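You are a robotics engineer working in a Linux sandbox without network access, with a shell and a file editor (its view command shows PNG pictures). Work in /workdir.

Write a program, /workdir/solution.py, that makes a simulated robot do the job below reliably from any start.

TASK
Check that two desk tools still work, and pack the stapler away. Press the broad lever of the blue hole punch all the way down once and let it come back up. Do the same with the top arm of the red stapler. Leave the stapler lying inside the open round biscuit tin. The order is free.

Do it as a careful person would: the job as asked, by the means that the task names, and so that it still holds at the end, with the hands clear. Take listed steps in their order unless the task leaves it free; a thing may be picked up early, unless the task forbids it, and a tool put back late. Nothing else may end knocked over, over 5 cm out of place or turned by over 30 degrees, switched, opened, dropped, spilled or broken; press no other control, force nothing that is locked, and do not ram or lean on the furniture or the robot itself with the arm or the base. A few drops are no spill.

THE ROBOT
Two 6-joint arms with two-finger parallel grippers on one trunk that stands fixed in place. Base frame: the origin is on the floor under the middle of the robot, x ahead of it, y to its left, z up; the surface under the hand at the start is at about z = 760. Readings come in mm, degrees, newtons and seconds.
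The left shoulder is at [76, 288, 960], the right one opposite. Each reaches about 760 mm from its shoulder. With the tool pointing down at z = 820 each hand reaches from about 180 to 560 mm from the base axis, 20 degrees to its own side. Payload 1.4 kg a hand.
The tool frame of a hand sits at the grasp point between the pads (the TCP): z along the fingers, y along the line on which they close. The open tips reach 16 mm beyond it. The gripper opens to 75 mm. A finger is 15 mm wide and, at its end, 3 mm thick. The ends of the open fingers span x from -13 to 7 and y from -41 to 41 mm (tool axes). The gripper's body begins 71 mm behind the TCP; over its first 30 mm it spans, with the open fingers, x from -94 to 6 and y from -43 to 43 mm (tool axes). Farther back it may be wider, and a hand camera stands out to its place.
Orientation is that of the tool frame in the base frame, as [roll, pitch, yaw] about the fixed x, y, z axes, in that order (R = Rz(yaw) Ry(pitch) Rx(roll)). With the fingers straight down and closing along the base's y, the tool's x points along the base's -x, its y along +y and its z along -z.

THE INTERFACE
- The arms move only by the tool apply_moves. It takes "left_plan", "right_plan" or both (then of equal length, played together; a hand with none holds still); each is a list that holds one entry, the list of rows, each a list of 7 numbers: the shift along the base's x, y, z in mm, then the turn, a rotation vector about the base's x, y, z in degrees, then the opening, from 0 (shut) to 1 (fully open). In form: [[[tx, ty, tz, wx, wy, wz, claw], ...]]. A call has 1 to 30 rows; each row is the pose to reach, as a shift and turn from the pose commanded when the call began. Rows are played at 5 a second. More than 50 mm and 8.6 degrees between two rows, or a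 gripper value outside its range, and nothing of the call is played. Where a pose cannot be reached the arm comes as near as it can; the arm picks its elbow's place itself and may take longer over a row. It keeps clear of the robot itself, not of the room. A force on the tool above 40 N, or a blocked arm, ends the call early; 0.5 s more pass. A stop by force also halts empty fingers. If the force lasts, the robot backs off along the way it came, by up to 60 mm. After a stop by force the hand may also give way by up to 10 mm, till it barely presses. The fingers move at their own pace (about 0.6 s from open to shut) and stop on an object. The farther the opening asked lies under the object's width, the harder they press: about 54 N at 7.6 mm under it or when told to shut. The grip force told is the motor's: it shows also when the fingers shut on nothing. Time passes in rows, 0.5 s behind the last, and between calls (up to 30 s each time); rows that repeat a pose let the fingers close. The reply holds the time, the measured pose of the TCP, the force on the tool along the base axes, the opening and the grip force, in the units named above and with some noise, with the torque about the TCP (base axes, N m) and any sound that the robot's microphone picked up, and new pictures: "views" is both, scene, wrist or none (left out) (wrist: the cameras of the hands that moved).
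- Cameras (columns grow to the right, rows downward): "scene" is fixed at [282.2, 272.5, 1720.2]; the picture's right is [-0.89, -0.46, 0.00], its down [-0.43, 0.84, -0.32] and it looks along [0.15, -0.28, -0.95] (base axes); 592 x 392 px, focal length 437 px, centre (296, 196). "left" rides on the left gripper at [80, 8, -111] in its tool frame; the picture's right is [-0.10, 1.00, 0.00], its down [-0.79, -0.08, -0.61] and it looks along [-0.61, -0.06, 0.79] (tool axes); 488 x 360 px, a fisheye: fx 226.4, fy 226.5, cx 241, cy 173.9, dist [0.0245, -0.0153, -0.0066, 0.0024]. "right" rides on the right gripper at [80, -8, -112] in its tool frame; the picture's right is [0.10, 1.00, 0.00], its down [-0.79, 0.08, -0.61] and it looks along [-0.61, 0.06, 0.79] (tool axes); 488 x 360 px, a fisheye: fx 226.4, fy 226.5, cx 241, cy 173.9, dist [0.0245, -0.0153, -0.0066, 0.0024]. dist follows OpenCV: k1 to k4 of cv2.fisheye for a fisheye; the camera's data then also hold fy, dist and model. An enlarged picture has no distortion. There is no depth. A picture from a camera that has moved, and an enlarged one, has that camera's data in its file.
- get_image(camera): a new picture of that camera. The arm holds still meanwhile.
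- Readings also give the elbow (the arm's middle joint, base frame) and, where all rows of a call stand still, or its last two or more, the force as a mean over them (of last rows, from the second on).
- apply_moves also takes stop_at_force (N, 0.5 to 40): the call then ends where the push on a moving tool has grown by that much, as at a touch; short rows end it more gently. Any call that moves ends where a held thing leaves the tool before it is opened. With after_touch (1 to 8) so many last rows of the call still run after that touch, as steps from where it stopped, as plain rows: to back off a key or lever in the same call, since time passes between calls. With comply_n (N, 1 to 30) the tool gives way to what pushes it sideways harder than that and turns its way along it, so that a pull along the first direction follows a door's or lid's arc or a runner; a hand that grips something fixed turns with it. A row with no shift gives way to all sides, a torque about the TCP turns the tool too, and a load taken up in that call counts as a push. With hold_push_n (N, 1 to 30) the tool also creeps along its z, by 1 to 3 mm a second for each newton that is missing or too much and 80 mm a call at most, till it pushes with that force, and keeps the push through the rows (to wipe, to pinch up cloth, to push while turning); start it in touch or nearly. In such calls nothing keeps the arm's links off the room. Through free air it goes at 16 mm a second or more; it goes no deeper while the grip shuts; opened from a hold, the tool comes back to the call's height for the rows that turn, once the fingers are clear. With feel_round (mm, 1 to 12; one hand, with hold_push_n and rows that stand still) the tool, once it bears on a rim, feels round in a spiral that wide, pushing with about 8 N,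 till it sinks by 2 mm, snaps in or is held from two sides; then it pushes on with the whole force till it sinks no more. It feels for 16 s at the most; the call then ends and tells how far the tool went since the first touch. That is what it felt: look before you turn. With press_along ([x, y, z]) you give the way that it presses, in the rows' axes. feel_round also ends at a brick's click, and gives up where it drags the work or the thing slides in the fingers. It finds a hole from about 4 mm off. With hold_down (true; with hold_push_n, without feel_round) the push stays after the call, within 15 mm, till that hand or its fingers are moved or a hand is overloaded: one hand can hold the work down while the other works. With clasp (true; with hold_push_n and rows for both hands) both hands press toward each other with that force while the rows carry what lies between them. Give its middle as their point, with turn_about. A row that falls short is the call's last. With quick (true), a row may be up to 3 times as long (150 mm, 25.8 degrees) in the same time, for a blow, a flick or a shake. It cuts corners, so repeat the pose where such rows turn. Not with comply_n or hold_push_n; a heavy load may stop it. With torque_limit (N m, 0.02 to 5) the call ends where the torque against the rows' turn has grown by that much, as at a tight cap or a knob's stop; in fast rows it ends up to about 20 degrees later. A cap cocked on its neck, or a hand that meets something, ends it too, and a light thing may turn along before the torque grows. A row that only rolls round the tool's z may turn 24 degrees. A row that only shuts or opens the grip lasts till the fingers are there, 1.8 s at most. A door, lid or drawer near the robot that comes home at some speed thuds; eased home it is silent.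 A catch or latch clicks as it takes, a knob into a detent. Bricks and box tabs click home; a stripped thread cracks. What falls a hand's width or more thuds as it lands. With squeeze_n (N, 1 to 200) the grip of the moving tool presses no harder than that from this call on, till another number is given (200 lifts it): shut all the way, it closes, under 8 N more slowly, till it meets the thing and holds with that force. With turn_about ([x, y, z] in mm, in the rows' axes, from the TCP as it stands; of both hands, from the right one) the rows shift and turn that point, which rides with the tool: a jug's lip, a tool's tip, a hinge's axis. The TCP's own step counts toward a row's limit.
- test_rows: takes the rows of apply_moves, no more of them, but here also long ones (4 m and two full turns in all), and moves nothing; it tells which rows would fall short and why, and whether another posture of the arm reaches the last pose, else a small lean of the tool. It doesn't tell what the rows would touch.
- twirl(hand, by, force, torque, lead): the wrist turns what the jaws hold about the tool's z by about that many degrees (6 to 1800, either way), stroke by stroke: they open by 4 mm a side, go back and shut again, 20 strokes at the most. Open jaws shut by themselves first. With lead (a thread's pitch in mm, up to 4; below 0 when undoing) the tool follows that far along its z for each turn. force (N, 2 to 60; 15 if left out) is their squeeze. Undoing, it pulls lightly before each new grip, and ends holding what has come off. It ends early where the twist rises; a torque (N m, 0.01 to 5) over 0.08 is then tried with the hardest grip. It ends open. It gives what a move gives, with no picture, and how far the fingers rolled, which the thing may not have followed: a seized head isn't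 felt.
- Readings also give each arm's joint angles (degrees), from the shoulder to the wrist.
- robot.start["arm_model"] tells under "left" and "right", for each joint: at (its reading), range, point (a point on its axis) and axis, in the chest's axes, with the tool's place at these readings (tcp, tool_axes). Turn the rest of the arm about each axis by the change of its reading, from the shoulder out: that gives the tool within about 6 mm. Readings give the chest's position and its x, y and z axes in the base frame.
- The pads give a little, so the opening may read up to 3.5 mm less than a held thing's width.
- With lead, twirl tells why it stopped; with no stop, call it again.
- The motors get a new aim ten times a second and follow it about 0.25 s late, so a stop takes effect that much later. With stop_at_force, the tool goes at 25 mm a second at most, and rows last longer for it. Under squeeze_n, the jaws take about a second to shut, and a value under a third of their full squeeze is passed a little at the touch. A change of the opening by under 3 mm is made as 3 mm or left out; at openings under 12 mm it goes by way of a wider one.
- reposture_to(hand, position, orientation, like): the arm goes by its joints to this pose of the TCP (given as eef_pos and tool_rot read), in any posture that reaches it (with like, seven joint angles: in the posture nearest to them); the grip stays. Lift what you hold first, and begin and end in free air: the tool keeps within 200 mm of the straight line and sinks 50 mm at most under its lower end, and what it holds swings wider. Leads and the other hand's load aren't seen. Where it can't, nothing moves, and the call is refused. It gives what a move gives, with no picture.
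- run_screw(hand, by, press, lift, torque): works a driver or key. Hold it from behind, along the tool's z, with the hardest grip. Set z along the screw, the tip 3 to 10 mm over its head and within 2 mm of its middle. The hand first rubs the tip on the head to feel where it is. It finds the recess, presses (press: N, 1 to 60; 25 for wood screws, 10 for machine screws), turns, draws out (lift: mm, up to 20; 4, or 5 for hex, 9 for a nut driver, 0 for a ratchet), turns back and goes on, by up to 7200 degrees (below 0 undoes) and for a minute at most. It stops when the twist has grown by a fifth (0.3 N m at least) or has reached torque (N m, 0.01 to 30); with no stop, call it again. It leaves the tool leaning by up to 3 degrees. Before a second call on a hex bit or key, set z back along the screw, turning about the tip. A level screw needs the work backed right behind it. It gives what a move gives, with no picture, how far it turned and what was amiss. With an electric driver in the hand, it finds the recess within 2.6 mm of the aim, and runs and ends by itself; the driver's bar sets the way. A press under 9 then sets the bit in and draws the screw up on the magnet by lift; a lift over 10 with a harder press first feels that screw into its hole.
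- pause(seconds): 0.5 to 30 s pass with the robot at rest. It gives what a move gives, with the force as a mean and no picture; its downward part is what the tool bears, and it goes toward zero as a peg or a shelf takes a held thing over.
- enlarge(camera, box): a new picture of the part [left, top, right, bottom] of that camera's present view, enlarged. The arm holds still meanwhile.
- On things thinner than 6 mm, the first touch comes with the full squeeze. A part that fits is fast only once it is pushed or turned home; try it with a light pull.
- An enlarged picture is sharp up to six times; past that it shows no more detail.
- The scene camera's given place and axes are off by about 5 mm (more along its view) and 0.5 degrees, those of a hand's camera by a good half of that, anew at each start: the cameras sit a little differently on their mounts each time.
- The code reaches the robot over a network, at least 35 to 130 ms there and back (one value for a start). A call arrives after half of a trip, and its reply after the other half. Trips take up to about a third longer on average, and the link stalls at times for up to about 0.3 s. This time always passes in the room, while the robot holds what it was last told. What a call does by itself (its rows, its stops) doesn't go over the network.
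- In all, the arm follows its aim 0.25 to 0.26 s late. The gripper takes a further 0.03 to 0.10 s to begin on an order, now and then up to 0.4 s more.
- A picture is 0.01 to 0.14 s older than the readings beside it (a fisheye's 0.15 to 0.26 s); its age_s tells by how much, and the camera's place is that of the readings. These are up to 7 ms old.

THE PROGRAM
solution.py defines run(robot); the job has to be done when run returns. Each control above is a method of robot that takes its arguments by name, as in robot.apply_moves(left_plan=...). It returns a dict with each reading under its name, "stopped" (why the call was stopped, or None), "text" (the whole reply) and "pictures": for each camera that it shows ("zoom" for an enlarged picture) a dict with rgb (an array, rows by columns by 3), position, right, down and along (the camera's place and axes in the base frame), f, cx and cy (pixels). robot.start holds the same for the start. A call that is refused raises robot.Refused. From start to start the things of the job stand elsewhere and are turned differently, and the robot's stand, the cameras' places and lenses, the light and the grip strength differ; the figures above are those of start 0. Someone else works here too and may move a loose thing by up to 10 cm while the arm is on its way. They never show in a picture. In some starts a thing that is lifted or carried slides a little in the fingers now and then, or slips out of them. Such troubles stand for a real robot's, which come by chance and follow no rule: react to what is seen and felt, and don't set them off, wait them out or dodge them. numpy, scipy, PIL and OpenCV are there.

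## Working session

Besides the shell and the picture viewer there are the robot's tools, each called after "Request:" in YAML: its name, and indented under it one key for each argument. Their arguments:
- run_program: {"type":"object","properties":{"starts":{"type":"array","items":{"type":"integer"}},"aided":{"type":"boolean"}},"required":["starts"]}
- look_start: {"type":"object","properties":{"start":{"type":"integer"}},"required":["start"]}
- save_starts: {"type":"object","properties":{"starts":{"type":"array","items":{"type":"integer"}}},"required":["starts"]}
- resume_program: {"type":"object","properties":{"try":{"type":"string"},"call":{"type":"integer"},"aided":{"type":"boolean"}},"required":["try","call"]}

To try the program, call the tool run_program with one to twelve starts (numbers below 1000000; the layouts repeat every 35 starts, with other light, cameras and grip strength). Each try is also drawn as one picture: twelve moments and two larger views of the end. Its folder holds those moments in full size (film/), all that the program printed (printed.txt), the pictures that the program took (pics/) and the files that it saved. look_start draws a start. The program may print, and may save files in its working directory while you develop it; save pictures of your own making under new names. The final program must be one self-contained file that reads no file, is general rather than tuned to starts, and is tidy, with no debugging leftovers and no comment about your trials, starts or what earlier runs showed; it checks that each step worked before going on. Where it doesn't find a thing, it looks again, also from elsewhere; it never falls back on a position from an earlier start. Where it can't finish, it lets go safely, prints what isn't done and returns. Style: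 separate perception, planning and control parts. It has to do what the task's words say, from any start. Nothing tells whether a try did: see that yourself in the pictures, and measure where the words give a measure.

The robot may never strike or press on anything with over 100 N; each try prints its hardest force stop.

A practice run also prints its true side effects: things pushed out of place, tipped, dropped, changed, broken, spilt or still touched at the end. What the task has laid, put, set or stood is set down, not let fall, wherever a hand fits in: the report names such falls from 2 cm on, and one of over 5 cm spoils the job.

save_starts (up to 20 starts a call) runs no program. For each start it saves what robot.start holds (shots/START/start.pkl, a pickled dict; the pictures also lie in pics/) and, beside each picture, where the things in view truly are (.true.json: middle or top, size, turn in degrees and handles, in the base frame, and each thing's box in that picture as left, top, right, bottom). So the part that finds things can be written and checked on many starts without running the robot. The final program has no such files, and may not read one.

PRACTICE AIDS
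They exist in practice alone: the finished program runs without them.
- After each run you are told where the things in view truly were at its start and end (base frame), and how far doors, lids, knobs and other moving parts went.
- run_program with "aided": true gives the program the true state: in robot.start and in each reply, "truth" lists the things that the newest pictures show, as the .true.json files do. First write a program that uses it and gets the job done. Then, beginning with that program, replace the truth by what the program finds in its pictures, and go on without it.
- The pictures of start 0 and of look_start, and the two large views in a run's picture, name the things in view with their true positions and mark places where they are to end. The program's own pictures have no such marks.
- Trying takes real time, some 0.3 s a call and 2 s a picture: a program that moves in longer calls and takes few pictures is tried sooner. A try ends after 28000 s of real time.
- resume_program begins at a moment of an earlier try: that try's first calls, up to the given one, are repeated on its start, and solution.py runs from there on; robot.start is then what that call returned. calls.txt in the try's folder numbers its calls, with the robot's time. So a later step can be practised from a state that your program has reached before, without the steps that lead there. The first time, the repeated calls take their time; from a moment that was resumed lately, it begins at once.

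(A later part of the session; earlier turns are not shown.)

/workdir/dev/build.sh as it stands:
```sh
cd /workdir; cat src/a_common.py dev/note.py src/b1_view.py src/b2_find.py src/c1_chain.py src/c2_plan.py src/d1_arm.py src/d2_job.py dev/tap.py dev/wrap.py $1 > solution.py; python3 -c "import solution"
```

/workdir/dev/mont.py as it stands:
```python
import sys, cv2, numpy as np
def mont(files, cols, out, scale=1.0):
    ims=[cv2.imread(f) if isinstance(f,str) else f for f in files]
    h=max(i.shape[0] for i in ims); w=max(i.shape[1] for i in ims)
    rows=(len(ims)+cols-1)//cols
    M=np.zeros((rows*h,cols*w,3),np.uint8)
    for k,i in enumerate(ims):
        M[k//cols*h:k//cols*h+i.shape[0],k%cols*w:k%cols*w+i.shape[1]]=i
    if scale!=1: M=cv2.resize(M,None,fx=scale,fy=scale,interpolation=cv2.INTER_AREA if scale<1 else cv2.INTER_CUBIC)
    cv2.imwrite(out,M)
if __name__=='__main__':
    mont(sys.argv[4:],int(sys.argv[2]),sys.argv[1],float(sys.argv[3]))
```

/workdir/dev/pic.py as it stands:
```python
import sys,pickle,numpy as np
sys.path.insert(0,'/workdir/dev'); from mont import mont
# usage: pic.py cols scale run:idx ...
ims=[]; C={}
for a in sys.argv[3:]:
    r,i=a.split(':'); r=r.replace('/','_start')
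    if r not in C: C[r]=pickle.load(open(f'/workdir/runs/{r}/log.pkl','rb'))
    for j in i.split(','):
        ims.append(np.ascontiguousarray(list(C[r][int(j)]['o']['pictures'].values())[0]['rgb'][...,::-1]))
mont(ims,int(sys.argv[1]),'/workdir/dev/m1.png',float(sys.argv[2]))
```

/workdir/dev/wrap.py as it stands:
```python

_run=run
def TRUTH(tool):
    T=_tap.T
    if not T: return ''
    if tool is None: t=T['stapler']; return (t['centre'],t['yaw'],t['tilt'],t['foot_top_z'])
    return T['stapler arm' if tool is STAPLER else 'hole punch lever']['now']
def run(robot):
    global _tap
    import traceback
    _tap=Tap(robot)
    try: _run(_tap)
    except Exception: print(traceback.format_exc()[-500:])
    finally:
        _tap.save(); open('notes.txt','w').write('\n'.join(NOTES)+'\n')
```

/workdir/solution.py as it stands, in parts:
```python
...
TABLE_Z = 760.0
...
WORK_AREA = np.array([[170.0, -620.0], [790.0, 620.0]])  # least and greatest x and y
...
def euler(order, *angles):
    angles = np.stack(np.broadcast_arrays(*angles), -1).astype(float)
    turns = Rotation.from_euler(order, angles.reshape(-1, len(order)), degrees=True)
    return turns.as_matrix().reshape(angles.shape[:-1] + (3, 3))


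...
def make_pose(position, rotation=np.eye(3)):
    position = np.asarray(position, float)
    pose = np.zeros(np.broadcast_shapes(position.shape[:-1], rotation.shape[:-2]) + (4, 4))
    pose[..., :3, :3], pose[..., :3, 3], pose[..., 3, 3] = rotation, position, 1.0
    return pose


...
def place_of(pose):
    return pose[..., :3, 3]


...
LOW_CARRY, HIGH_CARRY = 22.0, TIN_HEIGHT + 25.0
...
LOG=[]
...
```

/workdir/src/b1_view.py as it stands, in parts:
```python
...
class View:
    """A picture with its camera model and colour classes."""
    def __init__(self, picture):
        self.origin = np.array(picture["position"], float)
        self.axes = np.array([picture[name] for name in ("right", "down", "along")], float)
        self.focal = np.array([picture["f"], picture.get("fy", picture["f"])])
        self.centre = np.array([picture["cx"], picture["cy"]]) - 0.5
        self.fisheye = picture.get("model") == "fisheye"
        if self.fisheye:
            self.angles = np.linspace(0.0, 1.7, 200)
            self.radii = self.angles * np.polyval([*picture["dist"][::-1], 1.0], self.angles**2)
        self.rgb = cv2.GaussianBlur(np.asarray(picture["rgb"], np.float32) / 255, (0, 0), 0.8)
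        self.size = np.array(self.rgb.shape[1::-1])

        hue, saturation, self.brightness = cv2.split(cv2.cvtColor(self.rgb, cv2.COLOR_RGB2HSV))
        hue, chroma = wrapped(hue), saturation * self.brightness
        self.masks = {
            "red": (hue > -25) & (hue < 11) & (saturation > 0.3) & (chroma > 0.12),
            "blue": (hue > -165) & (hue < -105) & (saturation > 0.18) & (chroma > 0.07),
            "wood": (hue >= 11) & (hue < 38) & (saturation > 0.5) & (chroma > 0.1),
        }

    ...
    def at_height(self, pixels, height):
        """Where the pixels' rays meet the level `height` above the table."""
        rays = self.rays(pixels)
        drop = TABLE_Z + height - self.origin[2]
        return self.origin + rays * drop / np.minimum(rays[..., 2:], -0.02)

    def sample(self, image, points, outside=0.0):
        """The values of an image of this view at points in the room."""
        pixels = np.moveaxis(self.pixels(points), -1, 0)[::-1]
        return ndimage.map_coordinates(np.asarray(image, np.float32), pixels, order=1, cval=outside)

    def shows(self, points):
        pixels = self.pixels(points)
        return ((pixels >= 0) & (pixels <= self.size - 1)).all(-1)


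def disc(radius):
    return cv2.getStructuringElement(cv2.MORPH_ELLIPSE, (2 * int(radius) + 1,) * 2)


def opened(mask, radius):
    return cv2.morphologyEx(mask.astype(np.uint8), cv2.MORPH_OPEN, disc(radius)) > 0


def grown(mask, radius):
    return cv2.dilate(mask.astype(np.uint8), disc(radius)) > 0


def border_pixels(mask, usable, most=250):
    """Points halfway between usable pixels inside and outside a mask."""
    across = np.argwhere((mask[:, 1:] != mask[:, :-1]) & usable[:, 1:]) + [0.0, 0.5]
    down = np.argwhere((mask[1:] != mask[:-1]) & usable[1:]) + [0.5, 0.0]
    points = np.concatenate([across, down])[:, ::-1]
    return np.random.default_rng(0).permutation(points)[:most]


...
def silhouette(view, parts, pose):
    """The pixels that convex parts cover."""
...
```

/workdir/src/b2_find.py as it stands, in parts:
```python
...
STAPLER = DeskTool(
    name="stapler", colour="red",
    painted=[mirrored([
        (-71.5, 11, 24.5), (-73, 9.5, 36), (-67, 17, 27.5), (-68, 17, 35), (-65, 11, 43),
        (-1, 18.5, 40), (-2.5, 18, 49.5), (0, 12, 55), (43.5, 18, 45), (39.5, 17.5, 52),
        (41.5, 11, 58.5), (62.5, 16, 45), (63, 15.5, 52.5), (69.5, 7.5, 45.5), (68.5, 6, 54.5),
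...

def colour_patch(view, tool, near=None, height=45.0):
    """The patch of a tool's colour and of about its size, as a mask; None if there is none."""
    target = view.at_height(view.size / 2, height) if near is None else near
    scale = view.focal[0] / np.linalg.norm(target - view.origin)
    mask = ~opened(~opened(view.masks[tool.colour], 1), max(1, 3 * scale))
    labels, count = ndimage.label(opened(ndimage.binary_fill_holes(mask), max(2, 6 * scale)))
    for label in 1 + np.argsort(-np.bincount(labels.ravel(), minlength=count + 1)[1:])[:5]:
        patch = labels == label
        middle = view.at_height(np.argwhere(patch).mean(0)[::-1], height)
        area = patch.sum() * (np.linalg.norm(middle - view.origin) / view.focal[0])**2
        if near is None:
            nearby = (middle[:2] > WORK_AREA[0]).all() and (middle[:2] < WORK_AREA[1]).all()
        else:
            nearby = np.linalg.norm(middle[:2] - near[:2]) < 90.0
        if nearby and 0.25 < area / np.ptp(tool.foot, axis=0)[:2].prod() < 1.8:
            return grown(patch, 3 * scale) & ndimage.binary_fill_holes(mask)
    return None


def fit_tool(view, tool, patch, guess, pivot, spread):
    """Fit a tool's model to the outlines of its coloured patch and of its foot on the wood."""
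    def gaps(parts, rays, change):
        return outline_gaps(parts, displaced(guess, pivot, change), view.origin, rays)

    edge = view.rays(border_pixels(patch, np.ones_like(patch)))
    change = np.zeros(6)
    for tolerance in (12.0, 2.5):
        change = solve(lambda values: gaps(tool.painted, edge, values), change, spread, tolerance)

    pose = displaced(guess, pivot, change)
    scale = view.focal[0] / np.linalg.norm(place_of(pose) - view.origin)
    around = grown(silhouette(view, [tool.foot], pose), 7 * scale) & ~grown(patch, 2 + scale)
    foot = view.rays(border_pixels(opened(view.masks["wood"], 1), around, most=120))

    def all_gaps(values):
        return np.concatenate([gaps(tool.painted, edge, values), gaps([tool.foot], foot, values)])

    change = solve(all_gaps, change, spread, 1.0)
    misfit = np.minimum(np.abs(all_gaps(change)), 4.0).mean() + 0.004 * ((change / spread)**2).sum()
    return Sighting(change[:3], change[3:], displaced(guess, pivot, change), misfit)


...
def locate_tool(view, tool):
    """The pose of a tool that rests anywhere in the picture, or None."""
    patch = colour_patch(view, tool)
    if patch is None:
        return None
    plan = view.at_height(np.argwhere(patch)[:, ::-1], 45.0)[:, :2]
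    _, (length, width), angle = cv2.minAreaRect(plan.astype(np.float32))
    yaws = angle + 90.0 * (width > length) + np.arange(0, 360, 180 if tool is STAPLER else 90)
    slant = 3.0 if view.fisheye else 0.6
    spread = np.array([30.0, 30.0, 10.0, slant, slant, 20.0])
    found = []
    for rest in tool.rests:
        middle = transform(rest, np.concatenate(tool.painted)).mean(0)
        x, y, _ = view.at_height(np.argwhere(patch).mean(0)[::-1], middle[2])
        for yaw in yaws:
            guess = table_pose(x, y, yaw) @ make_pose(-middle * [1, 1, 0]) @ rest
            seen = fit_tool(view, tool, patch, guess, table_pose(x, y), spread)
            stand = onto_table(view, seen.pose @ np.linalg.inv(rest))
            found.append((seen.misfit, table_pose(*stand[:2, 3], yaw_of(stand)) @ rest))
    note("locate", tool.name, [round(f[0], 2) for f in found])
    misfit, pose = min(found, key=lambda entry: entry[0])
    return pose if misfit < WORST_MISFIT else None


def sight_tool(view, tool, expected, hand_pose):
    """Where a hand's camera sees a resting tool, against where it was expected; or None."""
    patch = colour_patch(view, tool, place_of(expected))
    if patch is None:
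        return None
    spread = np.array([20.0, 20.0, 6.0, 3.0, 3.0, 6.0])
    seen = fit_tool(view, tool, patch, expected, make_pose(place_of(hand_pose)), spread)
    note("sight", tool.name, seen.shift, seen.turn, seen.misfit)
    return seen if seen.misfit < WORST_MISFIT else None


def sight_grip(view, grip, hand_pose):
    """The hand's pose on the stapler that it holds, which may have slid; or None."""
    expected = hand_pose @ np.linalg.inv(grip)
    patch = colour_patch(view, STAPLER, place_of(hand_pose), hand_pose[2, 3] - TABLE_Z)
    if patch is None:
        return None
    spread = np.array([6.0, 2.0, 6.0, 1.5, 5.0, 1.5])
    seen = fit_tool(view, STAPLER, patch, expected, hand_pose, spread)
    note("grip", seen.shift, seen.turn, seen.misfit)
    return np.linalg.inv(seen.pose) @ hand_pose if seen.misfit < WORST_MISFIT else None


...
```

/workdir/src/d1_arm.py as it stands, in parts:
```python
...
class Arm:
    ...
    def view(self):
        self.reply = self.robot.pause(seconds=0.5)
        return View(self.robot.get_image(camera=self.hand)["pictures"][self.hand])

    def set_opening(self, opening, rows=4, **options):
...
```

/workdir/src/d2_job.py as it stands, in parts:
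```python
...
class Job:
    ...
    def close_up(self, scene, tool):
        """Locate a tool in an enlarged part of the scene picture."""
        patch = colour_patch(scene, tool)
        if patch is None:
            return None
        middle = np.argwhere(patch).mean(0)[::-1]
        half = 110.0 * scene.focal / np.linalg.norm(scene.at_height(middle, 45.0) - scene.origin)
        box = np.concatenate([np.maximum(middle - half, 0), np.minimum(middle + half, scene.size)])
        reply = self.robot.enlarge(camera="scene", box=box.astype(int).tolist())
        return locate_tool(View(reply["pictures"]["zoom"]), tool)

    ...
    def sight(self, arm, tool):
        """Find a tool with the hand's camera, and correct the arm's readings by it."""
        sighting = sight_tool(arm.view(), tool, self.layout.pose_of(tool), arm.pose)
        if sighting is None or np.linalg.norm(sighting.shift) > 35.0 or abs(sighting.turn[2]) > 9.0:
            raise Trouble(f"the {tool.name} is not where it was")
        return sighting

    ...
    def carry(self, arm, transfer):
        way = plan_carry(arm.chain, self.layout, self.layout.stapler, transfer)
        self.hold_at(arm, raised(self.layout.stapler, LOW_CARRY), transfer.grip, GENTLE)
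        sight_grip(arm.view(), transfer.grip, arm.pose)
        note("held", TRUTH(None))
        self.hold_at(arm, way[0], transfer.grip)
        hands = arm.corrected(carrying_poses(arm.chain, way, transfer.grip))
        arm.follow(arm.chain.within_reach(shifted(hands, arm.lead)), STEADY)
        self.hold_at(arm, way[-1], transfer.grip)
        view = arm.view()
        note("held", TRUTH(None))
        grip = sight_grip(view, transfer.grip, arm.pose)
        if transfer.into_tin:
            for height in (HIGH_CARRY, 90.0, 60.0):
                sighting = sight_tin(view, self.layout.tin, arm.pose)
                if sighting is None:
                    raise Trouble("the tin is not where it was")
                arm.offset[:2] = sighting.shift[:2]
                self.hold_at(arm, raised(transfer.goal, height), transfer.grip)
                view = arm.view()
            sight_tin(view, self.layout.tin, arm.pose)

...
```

View /workdir/dev/m1.png

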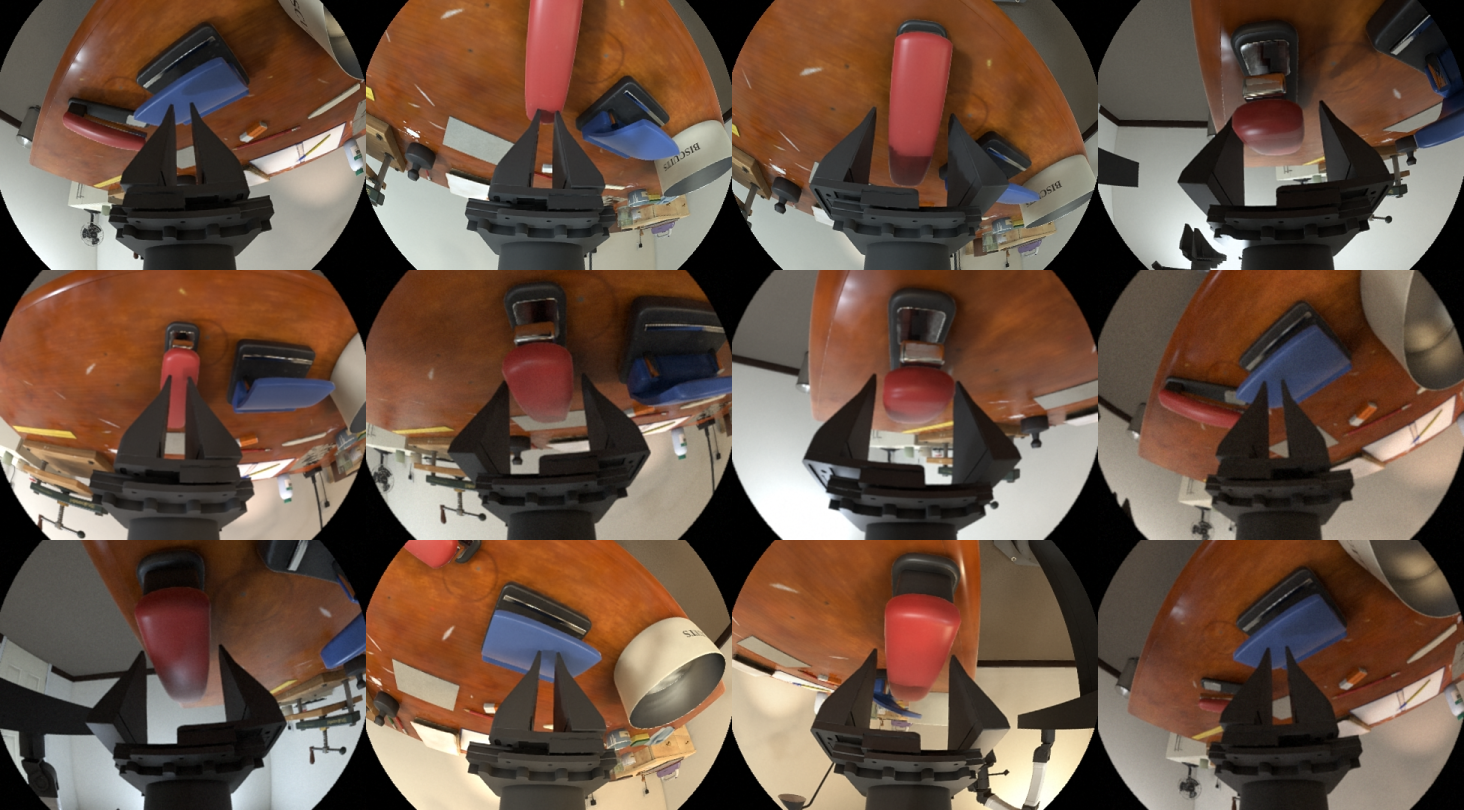

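```bash
cd /workdir && for s in 2 4; do echo == $s; tac runs/007_start$s/notes.txt | sed '/closed/q' | tac | grep -v -E "locate|tin\?|knob" | cut -c1-150; grep -E "options|plan (l|r)|carry" runs/007_start$s/notes.txt; done
```

```text
== 2
130 closed 34.70 [0.1 1.6 2.6] [-0.1 -0.9  0.4]
131   miss [ 3.7 -6.8  9.6] [-0.2  1.9 -4.4]
132   miss [ 1.9 -1.9 12.8] [ 3.1 -4.2  4.3]
133   miss [ 0.7 -0.2  3.2] [ 4.7 -6.  15.9]
135 grip [ 2.7 -3.5  1.3] [-0.2  1.6  1.5] 1.38
135 held [[441.00 -128.00 791.00] -8.00 3 [772.00 809.00]]
136   miss [-0.2  1.4  3.4] [ 4.7 -6.  15.9]
138   miss [ 1.2  4.1 -8. ] [ 4.7 -6.  15.9]
139   miss [ 0.1  0.8 -3.6] [ 5.8 -2.3  8.7]
140   miss [-0.2  0.2 -1.3] [ 5.8 -1.6  5.5]
142 held [[402.00 214.00 891.00] -9.00 3 [872.00 911.00]]
142 grip [ 4.7 -3.   2.6] [ 1.4  4.4 -0.7] 1.08
142 sight tin [2.3 3.3 5.6] [-3.8 -0.9 -0. ] 0.88 [0.36 0.39 0.49 0.13 0.48 0.35]
143   miss [-0.3  0.1 -0.1] [ 5.8 -1.6  5.5]
145 sight tin [1.7 3.3 5.2] [-3.6 -1.2 -0. ] 1.09 [0.28 0.22 0.43 0.16 0.47 0.31]
146   miss [ 0.1 -0.2 -5.3] [ 5.8 -1.6  5.5]
147   miss [-0.1 -0.   0.7] [ 5.9 -1.8  0.8]
149 sight tin [ 18.9 -32.8  -1.3] [ 4.5 -0.8  0. ] 1.32 [0.32 0.42 0.34 0.18 0.40 0.19]
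150   miss [ 7.2 -3.3  6.2] [ 5.9 -1.8  0.8]
151   miss [ 5.7 -2.6  4. ] [12.  -4.8  6.4]
152   miss [ 4.4 -0.5  0.7] [12.  -7.1 10.1]
154 sight tin [ 5.  -3.7  3.1] [-3.  -0.2 -0. ] 0.98 [0.40 0.28 0.49 0.22 0.28 0.34]
155   miss [ 1.7  0.7 -7. ] [12.  -7.6 10.7]
156   miss [ 0.1  0.8 -1.4] [12.  -6.9  4.5]
157   lower 6.00 6.90 2.25 7.00 [[421.00 190.00 784.00] -9.00 3 [764.00 804.00]]
158   lower 12.00 10.00 -0.65 7.30 [[424.00 189.00 780.00] -9.00 1 [764.00 797.00]]
159   lower 18.00 15.50 -1.15 12.40 [[424.00 189.00 780.00] -9.00 1 [764.00 797.00]]
166 survey [[438.5  -3.1 179.6   1. ] [423.3 186.1 170.4   1. ] [414.9 213.5   0.    1. ]]
116 options [[3.81 left True] [7.14 left False] [10.72 left False] [7.29 right True] [4.49 right False] [7.22 right False]]
116 plan left [ 0.  0. 34.] [-26.8   0.  -50.3] [404.  219.2 764. ] 170.00 True
== 4
110 closed 34.80 [ 2.2 -0.8  7.3] [-0.2 -0.5  0.1]
111   miss [ 1.8 -4.9  9.3] [ 1.2  1.1 -2.3]
112   miss [-0.2 -1.2  2.6] [ 2.8 -3.3  6.1]
114 grip [ 4.3 -4.   3.9] [-3.1  1.   1.3] 0.99
114 held [[384.00 -142.00 788.00] 129.00 3 [770.00 807.00]]
115   miss [-0.1 -2.7 17.1] [ 2.8 -3.3  6.1]
116   miss [-1.2 -0.2 -2.6] [ 2.8 -5.7 21.5]
118   miss [ 1.8  5.7 -9.6] [ 2.8 -5.7 21.5]
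119   miss [-0.   0.6 -6.2] [ 4.4 -0.6 12.9]
120   miss [-1.  -0.6 -2.5] [ 4.4 -0.1  7.3]
122 held [[473.00 200.00 888.00] 170.00 4 [867.00 909.00]]
122 grip [ 5.2 -5.2  4.9] [-0.3 -2.7  0.8] 0.53
122 sight tin [  2.2 -11.4  -2. ] [-2.7  2.   0. ] 0.97 [0.48 0.21 0.47 0.21 0.48 0.22]
123   miss [-1.  -2.1 -1.4] [ 4.4 -0.1  7.3]
124   miss [ 0.2 -0.8  0.9] [ 3.5 -1.9  6. ]
126 sight tin [ -1.  -15.1  -1.1] [-2.   1.5  0. ] 0.74 [0.48 0.17 0.49 0.19 0.18 0.57]
127   miss [-0.6 -1.4 -2.8] [ 3.5 -1.9  6. ]
129 sight tin [  1.9 -15.3  -3. ] [-1.1  2.4 -0. ] 0.96 [0.57 0.20 0.58 0.20 0.22 0.32]
130   miss [-0.7 -0.2 -6.7] [ 3.5 -1.9  6. ]
131   miss [ 0.1 -0.2 -0.7] [ 2.8 -2.1  0. ]
133 sight tin [  2.4 -16.3  -4.9] [-1.6  2.5 -0. ] 0.93 [0.49 0.18 0.33 0.22 0.36 0.30]
134   miss [-0.3  0.5 -0.9] [ 2.8 -2.1  0. ]
135   lower 6.00 10.90 5.79 5.60 [[473.00 195.00 783.00] 170.00 3 [764.00 803.00]]
136   lower 12.00 12.80 1.69 5.60 [[473.00 195.00 781.00] 170.00 2 [764.00 797.00]]
137   lower 18.00 18.40 1.29 9.60 [[474.00 195.00 781.00] 170.00 2 [764.00 797.00]]
144 survey [[441.   10.6 180.    1. ] [475.  209.2 -10.    1. ] [475.1 210.5   0.    1. ]]
 61 options [[4.12 left True] [6.36 left False] [16.76 left False] [10.55 right True] [2.88 right False] [12.67 right False]]
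 61 plan right [ 0.  0. 34.] [ 13.8   0.  -55.3] [ 386. -140.  760.] -50.00 False
 73 carry 0.12 30.82 -79.64
 96 options [[0.74 left True] [3.24 left False] [13.58 left False] [13.28 right True] [2.76 right False] [12.55 right False]]
 96 plan left [ 0.  0. 34.] [ 20.4   0.  -53.2] [474.8 210.3 764. ] -10.00 True
```

```bash
cd /workdir && python3 dev/pic.py 4 0.75 007/2:142,145,149,154 007/4:122,126,129,133 && cat dev/bfing.py | head -50
```

```text
import sys,pickle,glob; sys.path.insert(0,'dev')
exec(open('src/a_common.py').read()); exec(open('src/b1_view.py').read())
from mont import mont
np.set_printoptions(precision=1,suppress=True,linewidth=200)
D=[]
def add(tag,o,h):
    v=View(o['pictures'][h]); T=make_pose(o[h+'_eef_pos'],euler('xyz',*o[h+'_tool_rot']))
    D.append(dict(tag=tag,v=v,T=T,w=o[h+'_opening']))
for s in range(20):
    st=pickle.load(open(f'shots/{s}/start.pkl','rb'))
    for h in HANDS: add(f'{s}{h[0]}',st,h)
for f in sorted(glob.glob('runs/005_*/log.pkl')):
    W=[e for e in pickle.load(open(f,'rb')) if e['name']=='get_image' and e['tag']!='scene']
    for e in (W[0],W[3],W[9]): add(f[14]+e['args']['camera'][0]+'*',e['o'],e['args']['camera'])
H0=np.array([(6,0,10),(3,0,14),(-7,0,14),(3,3,14),(-7,3,14),(7,0,-30),(7,14,-30),(-35,0,-30),(-35,14,-30)],float)
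nv=H0.size; x0=np.r_[H0.ravel(),np.zeros(3*len(D))]; x=x0.copy()
def parts(x,w):
    f=x[:nv].reshape(-1,3)+[0,w/2,0]; return [f,f*[1,-1,1]]
def rv(d,x,e):
    r=outline_gaps(parts(x,d['w']),d['T']@make_pose(e),d['v'].origin,d['rays'])
    return np.r_[np.sign(r)*np.sqrt(np.log1p((r/SC)**2))*SC*0.7,e/2.5]
for it in range(14):
    SC=3 if it<4 else 0.8
    A=np.zeros((len(x),len(x))); b=np.zeros(len(x)); A[:nv,:nv]=np.eye(nv)/9; b[:nv]=(x-x0)[:nv]/9
    for k,d in enumerate(D):
        sl=slice(nv+3*k,nv+3*k+3); e=x[sl]; v=d['v']; P=d['T']@make_pose(e)
        col=opened(v.masks['wood']|v.masks['red']|v.masks['blue'],1)
        px=border_pixels(col,grown(silhouette(v,parts(x,d['w']),P),10),2000); rays=v.rays(px)
        tips=unit(transform(P,[(0,d['w']/2,12),(0,-d['w']/2,12)])-v.origin)
        ok=(abs(outline_gaps(parts(x,d['w']),P,v.origin,rays))<(7 if it<4 else 3))&((rays@tips.T).max(1)>np.cos(np.radians(11)))
        d['px']=px[ok]; d['rays']=rays[ok]
        idx=np.r_[np.arange(nv),np.arange(sl.start,sl.stop)]; r=rv(d,x,e); J=[]
        for i in idx:
            y=x.copy(); y[i]+=0.02; J.append((rv(d,y,y[sl])-r)/0.02)
        J=np.array(J).T; A[np.ix_(idx,idx)]+=J.T@J; b[idx]+=J.T@r
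    x-=np.linalg.solve(A+np.eye(len(x))*0.02,b)*0.8
print([tuple(float(a) for a in (q*2).round()/2) for q in x[:nv].reshape(-1,3)])
ims=[];out=[]
for k,d in enumerate(D):
    e=x[nv+3*k:nv+3*k+3]; v=d['v']; P=d['T']@make_pose(e)
    out.append('%s %s %d'%(d['tag'],e,len(d['px'])))
    im=(v.rgb[...,::-1]*255).astype(np.uint8).copy()
    for p in parts(x,d['w']): cv2.drawContours(im,cv2.findContours(silhouette(v,[p],P).astype(np.uint8),0,1)[0],-1,(0,255,0))
    for q in d['px'].round().astype(int): im[q[1],q[0]]=255
    ims.append(im[120:240,120:360])
print(' | '.join(sorted(out)))
mont(ims[::2][:24],4,'dev/m1.png',1.4)
```

View /workdir/dev/m1.png

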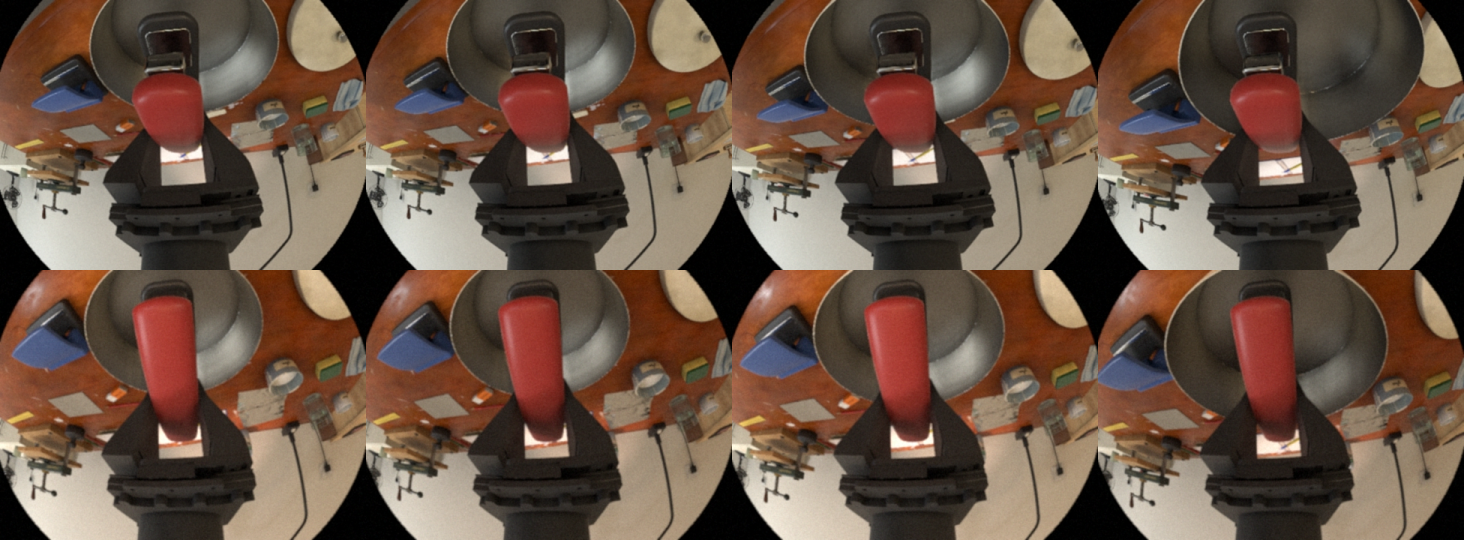

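```bash
cd /workdir && python3 - <<'E'
s=open('src/b1_view.py').read()
s=s.replace('''        self.size = np.array(self.rgb.shape[1::-1])
''','''        self.size = np.array(self.rgb.shape[1::-1])
        self.hidden = np.zeros(self.rgb.shape[:2], bool)
''')
s=s.replace('''    def shows(self, points):
        pixels = self.pixels(points)
        return ((pixels >= 0) & (pixels <= self.size - 1)).all(-1)
''','''    def shows(self, points):
        return self.sample(self.hidden, points, outside=1.0) == 0.0

    def scale_at(self, point):
        """Pixels per mm."""
        return self.focal[0] / np.linalg.norm(point - self.origin)

    def hide(self, parts, pose):
        """Leave out the pixels in which known convex parts block the view."""
        self.hidden |= grown(silhouette(self, parts, pose), 6)
''')
s+='''
def finger_sections(opening):
    """Corners of cuts through the two fingers from tip to root, in the tool frame."""
    cuts = [(15, -8, 3), (-3, -17, 6), (-20, -28, 12), (-40, -45, 20), (-60, -90, 26)]
    return np.array([[[(x, side * (opening / 2 + y), z) for x in (back, 7) for y in (0, thickness)]
                      for z, back, thickness in cuts] for side in (1, -1)])


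def finger_parts(opening):
    sections = finger_sections(opening)
    return np.concatenate([sections[:, :-1], sections[:, 1:]], axis=2).reshape(-1, 8, 3)

'''
open('src/b1_view.py','w').write(s)

s=open('src/b2_find.py').read()
a=s.index('def colour_patch'); b=s.index('def fit_tool')
s=s[:a]+'''def colour_patches(view, tool, scale):
    """Masks of the largest patches of a tool's colour, without thin streaks."""
    mask = ndimage.binary_fill_holes(~opened(~opened(view.masks[tool.colour], 1), max(1, 3 * scale)))
    labels, count = ndimage.label(opened(mask, max(2, 6 * scale)))
    order = 1 + np.argsort(-np.bincount(labels.ravel(), minlength=count + 1)[1:])
    return [grown(labels == label, 3 * scale) & mask for label in order[:5]]


def patch_anywhere(view, tool):
    """The patch on the table that has a tool's colour and about its size, or None."""
    for patch in colour_patches(view, tool, view.scale_at(view.at_height(view.size / 2, 45.0))):
        middle = view.at_height(np.argwhere(patch).mean(0)[::-1], 45.0)
        size = patch.sum() / view.scale_at(middle)**2 / np.ptp(tool.foot, axis=0)[:2].prod()
        if 0.25 < size < 1.8 and (middle[:2] > WORK_AREA[0]).all() and (middle[:2] < WORK_AREA[1]).all():
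            return patch
    return None


def patch_near(view, tool, pose):
    """The patch that has a tool's colour, and about its place and size at a pose; or None."""
    scale = view.scale_at(place_of(pose))
    expected = silhouette(view, tool.painted, pose)
    nearby = ndimage.distance_transform_edt(~expected) < 25.0 * scale
    for patch in colour_patches(view, tool, scale):
        if nearby[patch].any() and 0.3 < patch.sum() / (1 + (expected & ~view.hidden).sum()) < 3.0:
            return patch
    return None


'''+s[b:]
s=s.replace("border_pixels(patch, np.ones_like(patch))","border_pixels(patch, ~view.hidden)")
s=s.replace("    scale = view.focal[0] / np.linalg.norm(place_of(pose) - view.origin)\n","    scale = view.scale_at(place_of(pose))\n")
s=s.replace('''1), around, most=120))''','''1), around & ~view.hidden, most=120))''')
s=s.replace("patch = colour_patch(view, tool)\n","patch = patch_anywhere(view, tool)\n")
s=s.replace("colour_patch(view, tool, place_of(expected))","patch_near(view, tool, expected)")
s=s.replace("colour_patch(view, STAPLER, place_of(hand_pose), hand_pose[2, 3] - TABLE_Z)","patch_near(view, STAPLER, expected)")
open('src/b2_find.py','w').write(s)
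s=open('src/d1_arm.py').read()
s=s.replace('''        return View(self.robot.get_image(camera=self.hand)["pictures"][self.hand])
''','''        view = View(self.robot.get_image(camera=self.hand)["pictures"][self.hand])
        view.hide(finger_parts(self.opening), self.pose)
        return view
''')
open('src/d1_arm.py','w').write(s)
s=open('src/d2_job.py').read()
s=s.replace("colour_patch(scene, tool)","patch_anywhere(scene, tool)")
s=s.replace('''                arm.offset[:2] = sighting.shift[:2]
''','''                if height == HIGH_CARRY:
                    arm.offset[:2] = sighting.shift[:2]
''')
s=s.replace("> 35.0 or","> 40.0 or")
open('src/d2_job.py','w').write(s)
E
cat >> dev/wrap.py <<'E'
def _record(name):
    f=globals()[name]
    def g(view,*a):
        if LOG: LOG[-1].setdefault('fits',[]).append((name,[x.name if isinstance(x,DeskTool) else vars(x) if isinstance(x,Sighting) else x for x in a]))
        return f(view,*a)
    globals()[name]=g
for _n in('sight_tool','sight_grip','sight_tin'): _record(_n)
E
sh dev/build.sh
cat > dev/lib.py <<'E'
import sys,pickle,glob; sys.path.insert(0,'/workdir'); sys.path.insert(0,'/workdir/dev')
from solution import *
import solution as S
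from mont import mont
np.set_printoptions(precision=1,suppress=True,linewidth=200)
_C={}
def log(r):
    r=r.replace('/','_start')
    if r not in _C:
        _C.clear(); _C[r]=pickle.load(open(f'/workdir/runs/{r}/log.pkl','rb'))
    return _C[r]
def hand_view(e):
    h=e['args']['camera']; o=e['o']; v=View(o['pictures'][h]); T=make_pose(o[h+'_eef_pos'],euler('xyz',*o[h+'_tool_rot']))
    v.hide(finger_parts(o[h+'_opening']),T); return v,T
def draw(v,*masks):
    im=(v.rgb[...,::-1]*255).astype(np.uint8).copy()
    for m,c in zip(masks,[(0,255,0),(255,255,0),(0,255,255),(255,0,255)]):
        if m is not None: cv2.drawContours(im,cv2.findContours(m.astype(np.uint8),1,1)[0],-1,c)
    return im
E
cat > dev/t3.py <<'E'
from lib import *
ims=[]
for r,i in [('007/0',50),('007/0',116),('007/2',45),('007/2',142),('007/4',122),('007/7',20)]:
    v,T=hand_view(log(r)[i]); ims.append(draw(v,v.hidden))
mont(ims,3,'/workdir/dev/m1.png',0.9)
E
cd dev && python3 t3.py
```

```text
(no output)
```

View /workdir/dev/m1.png

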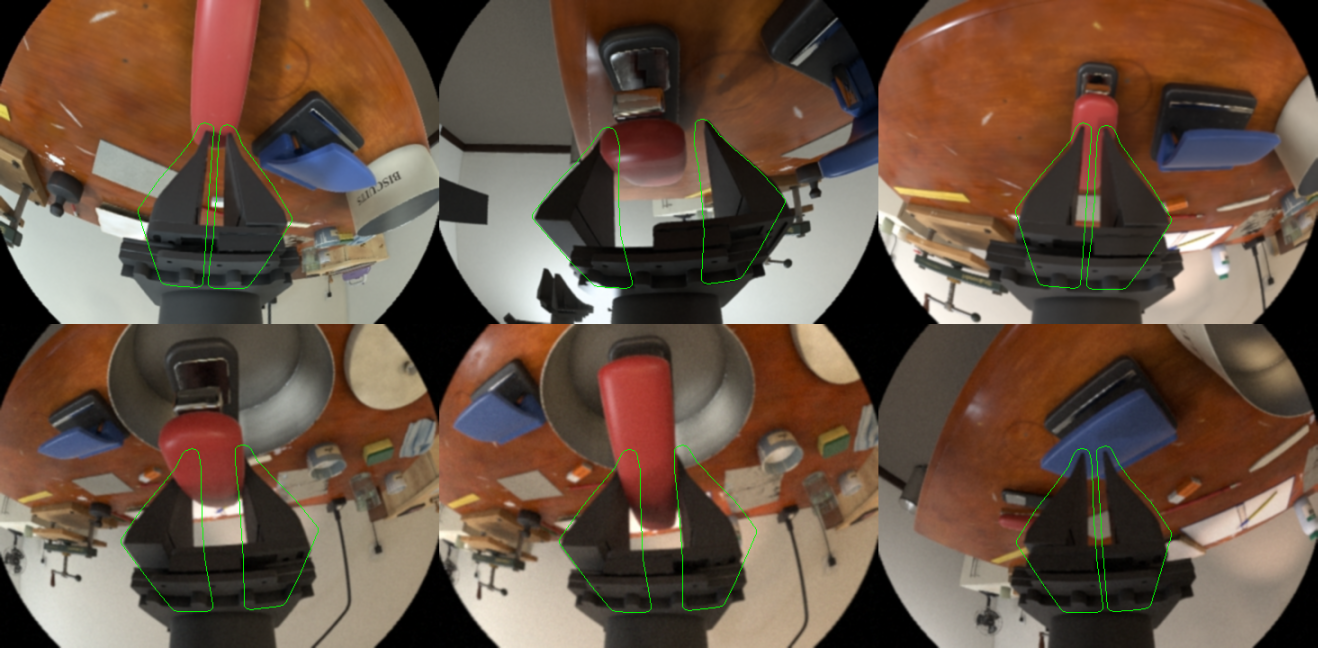

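```bash
cd /workdir && sed -i 's/spread = np.array(\[6.0, 2.0, 6.0, 1.5, 5.0, 1.5\])/spread = np.array([6.0, 5.0, 6.0, 2.0, 5.0, 2.0])/' src/b2_find.py && sh dev/build.sh
```

```text
(no output)
```

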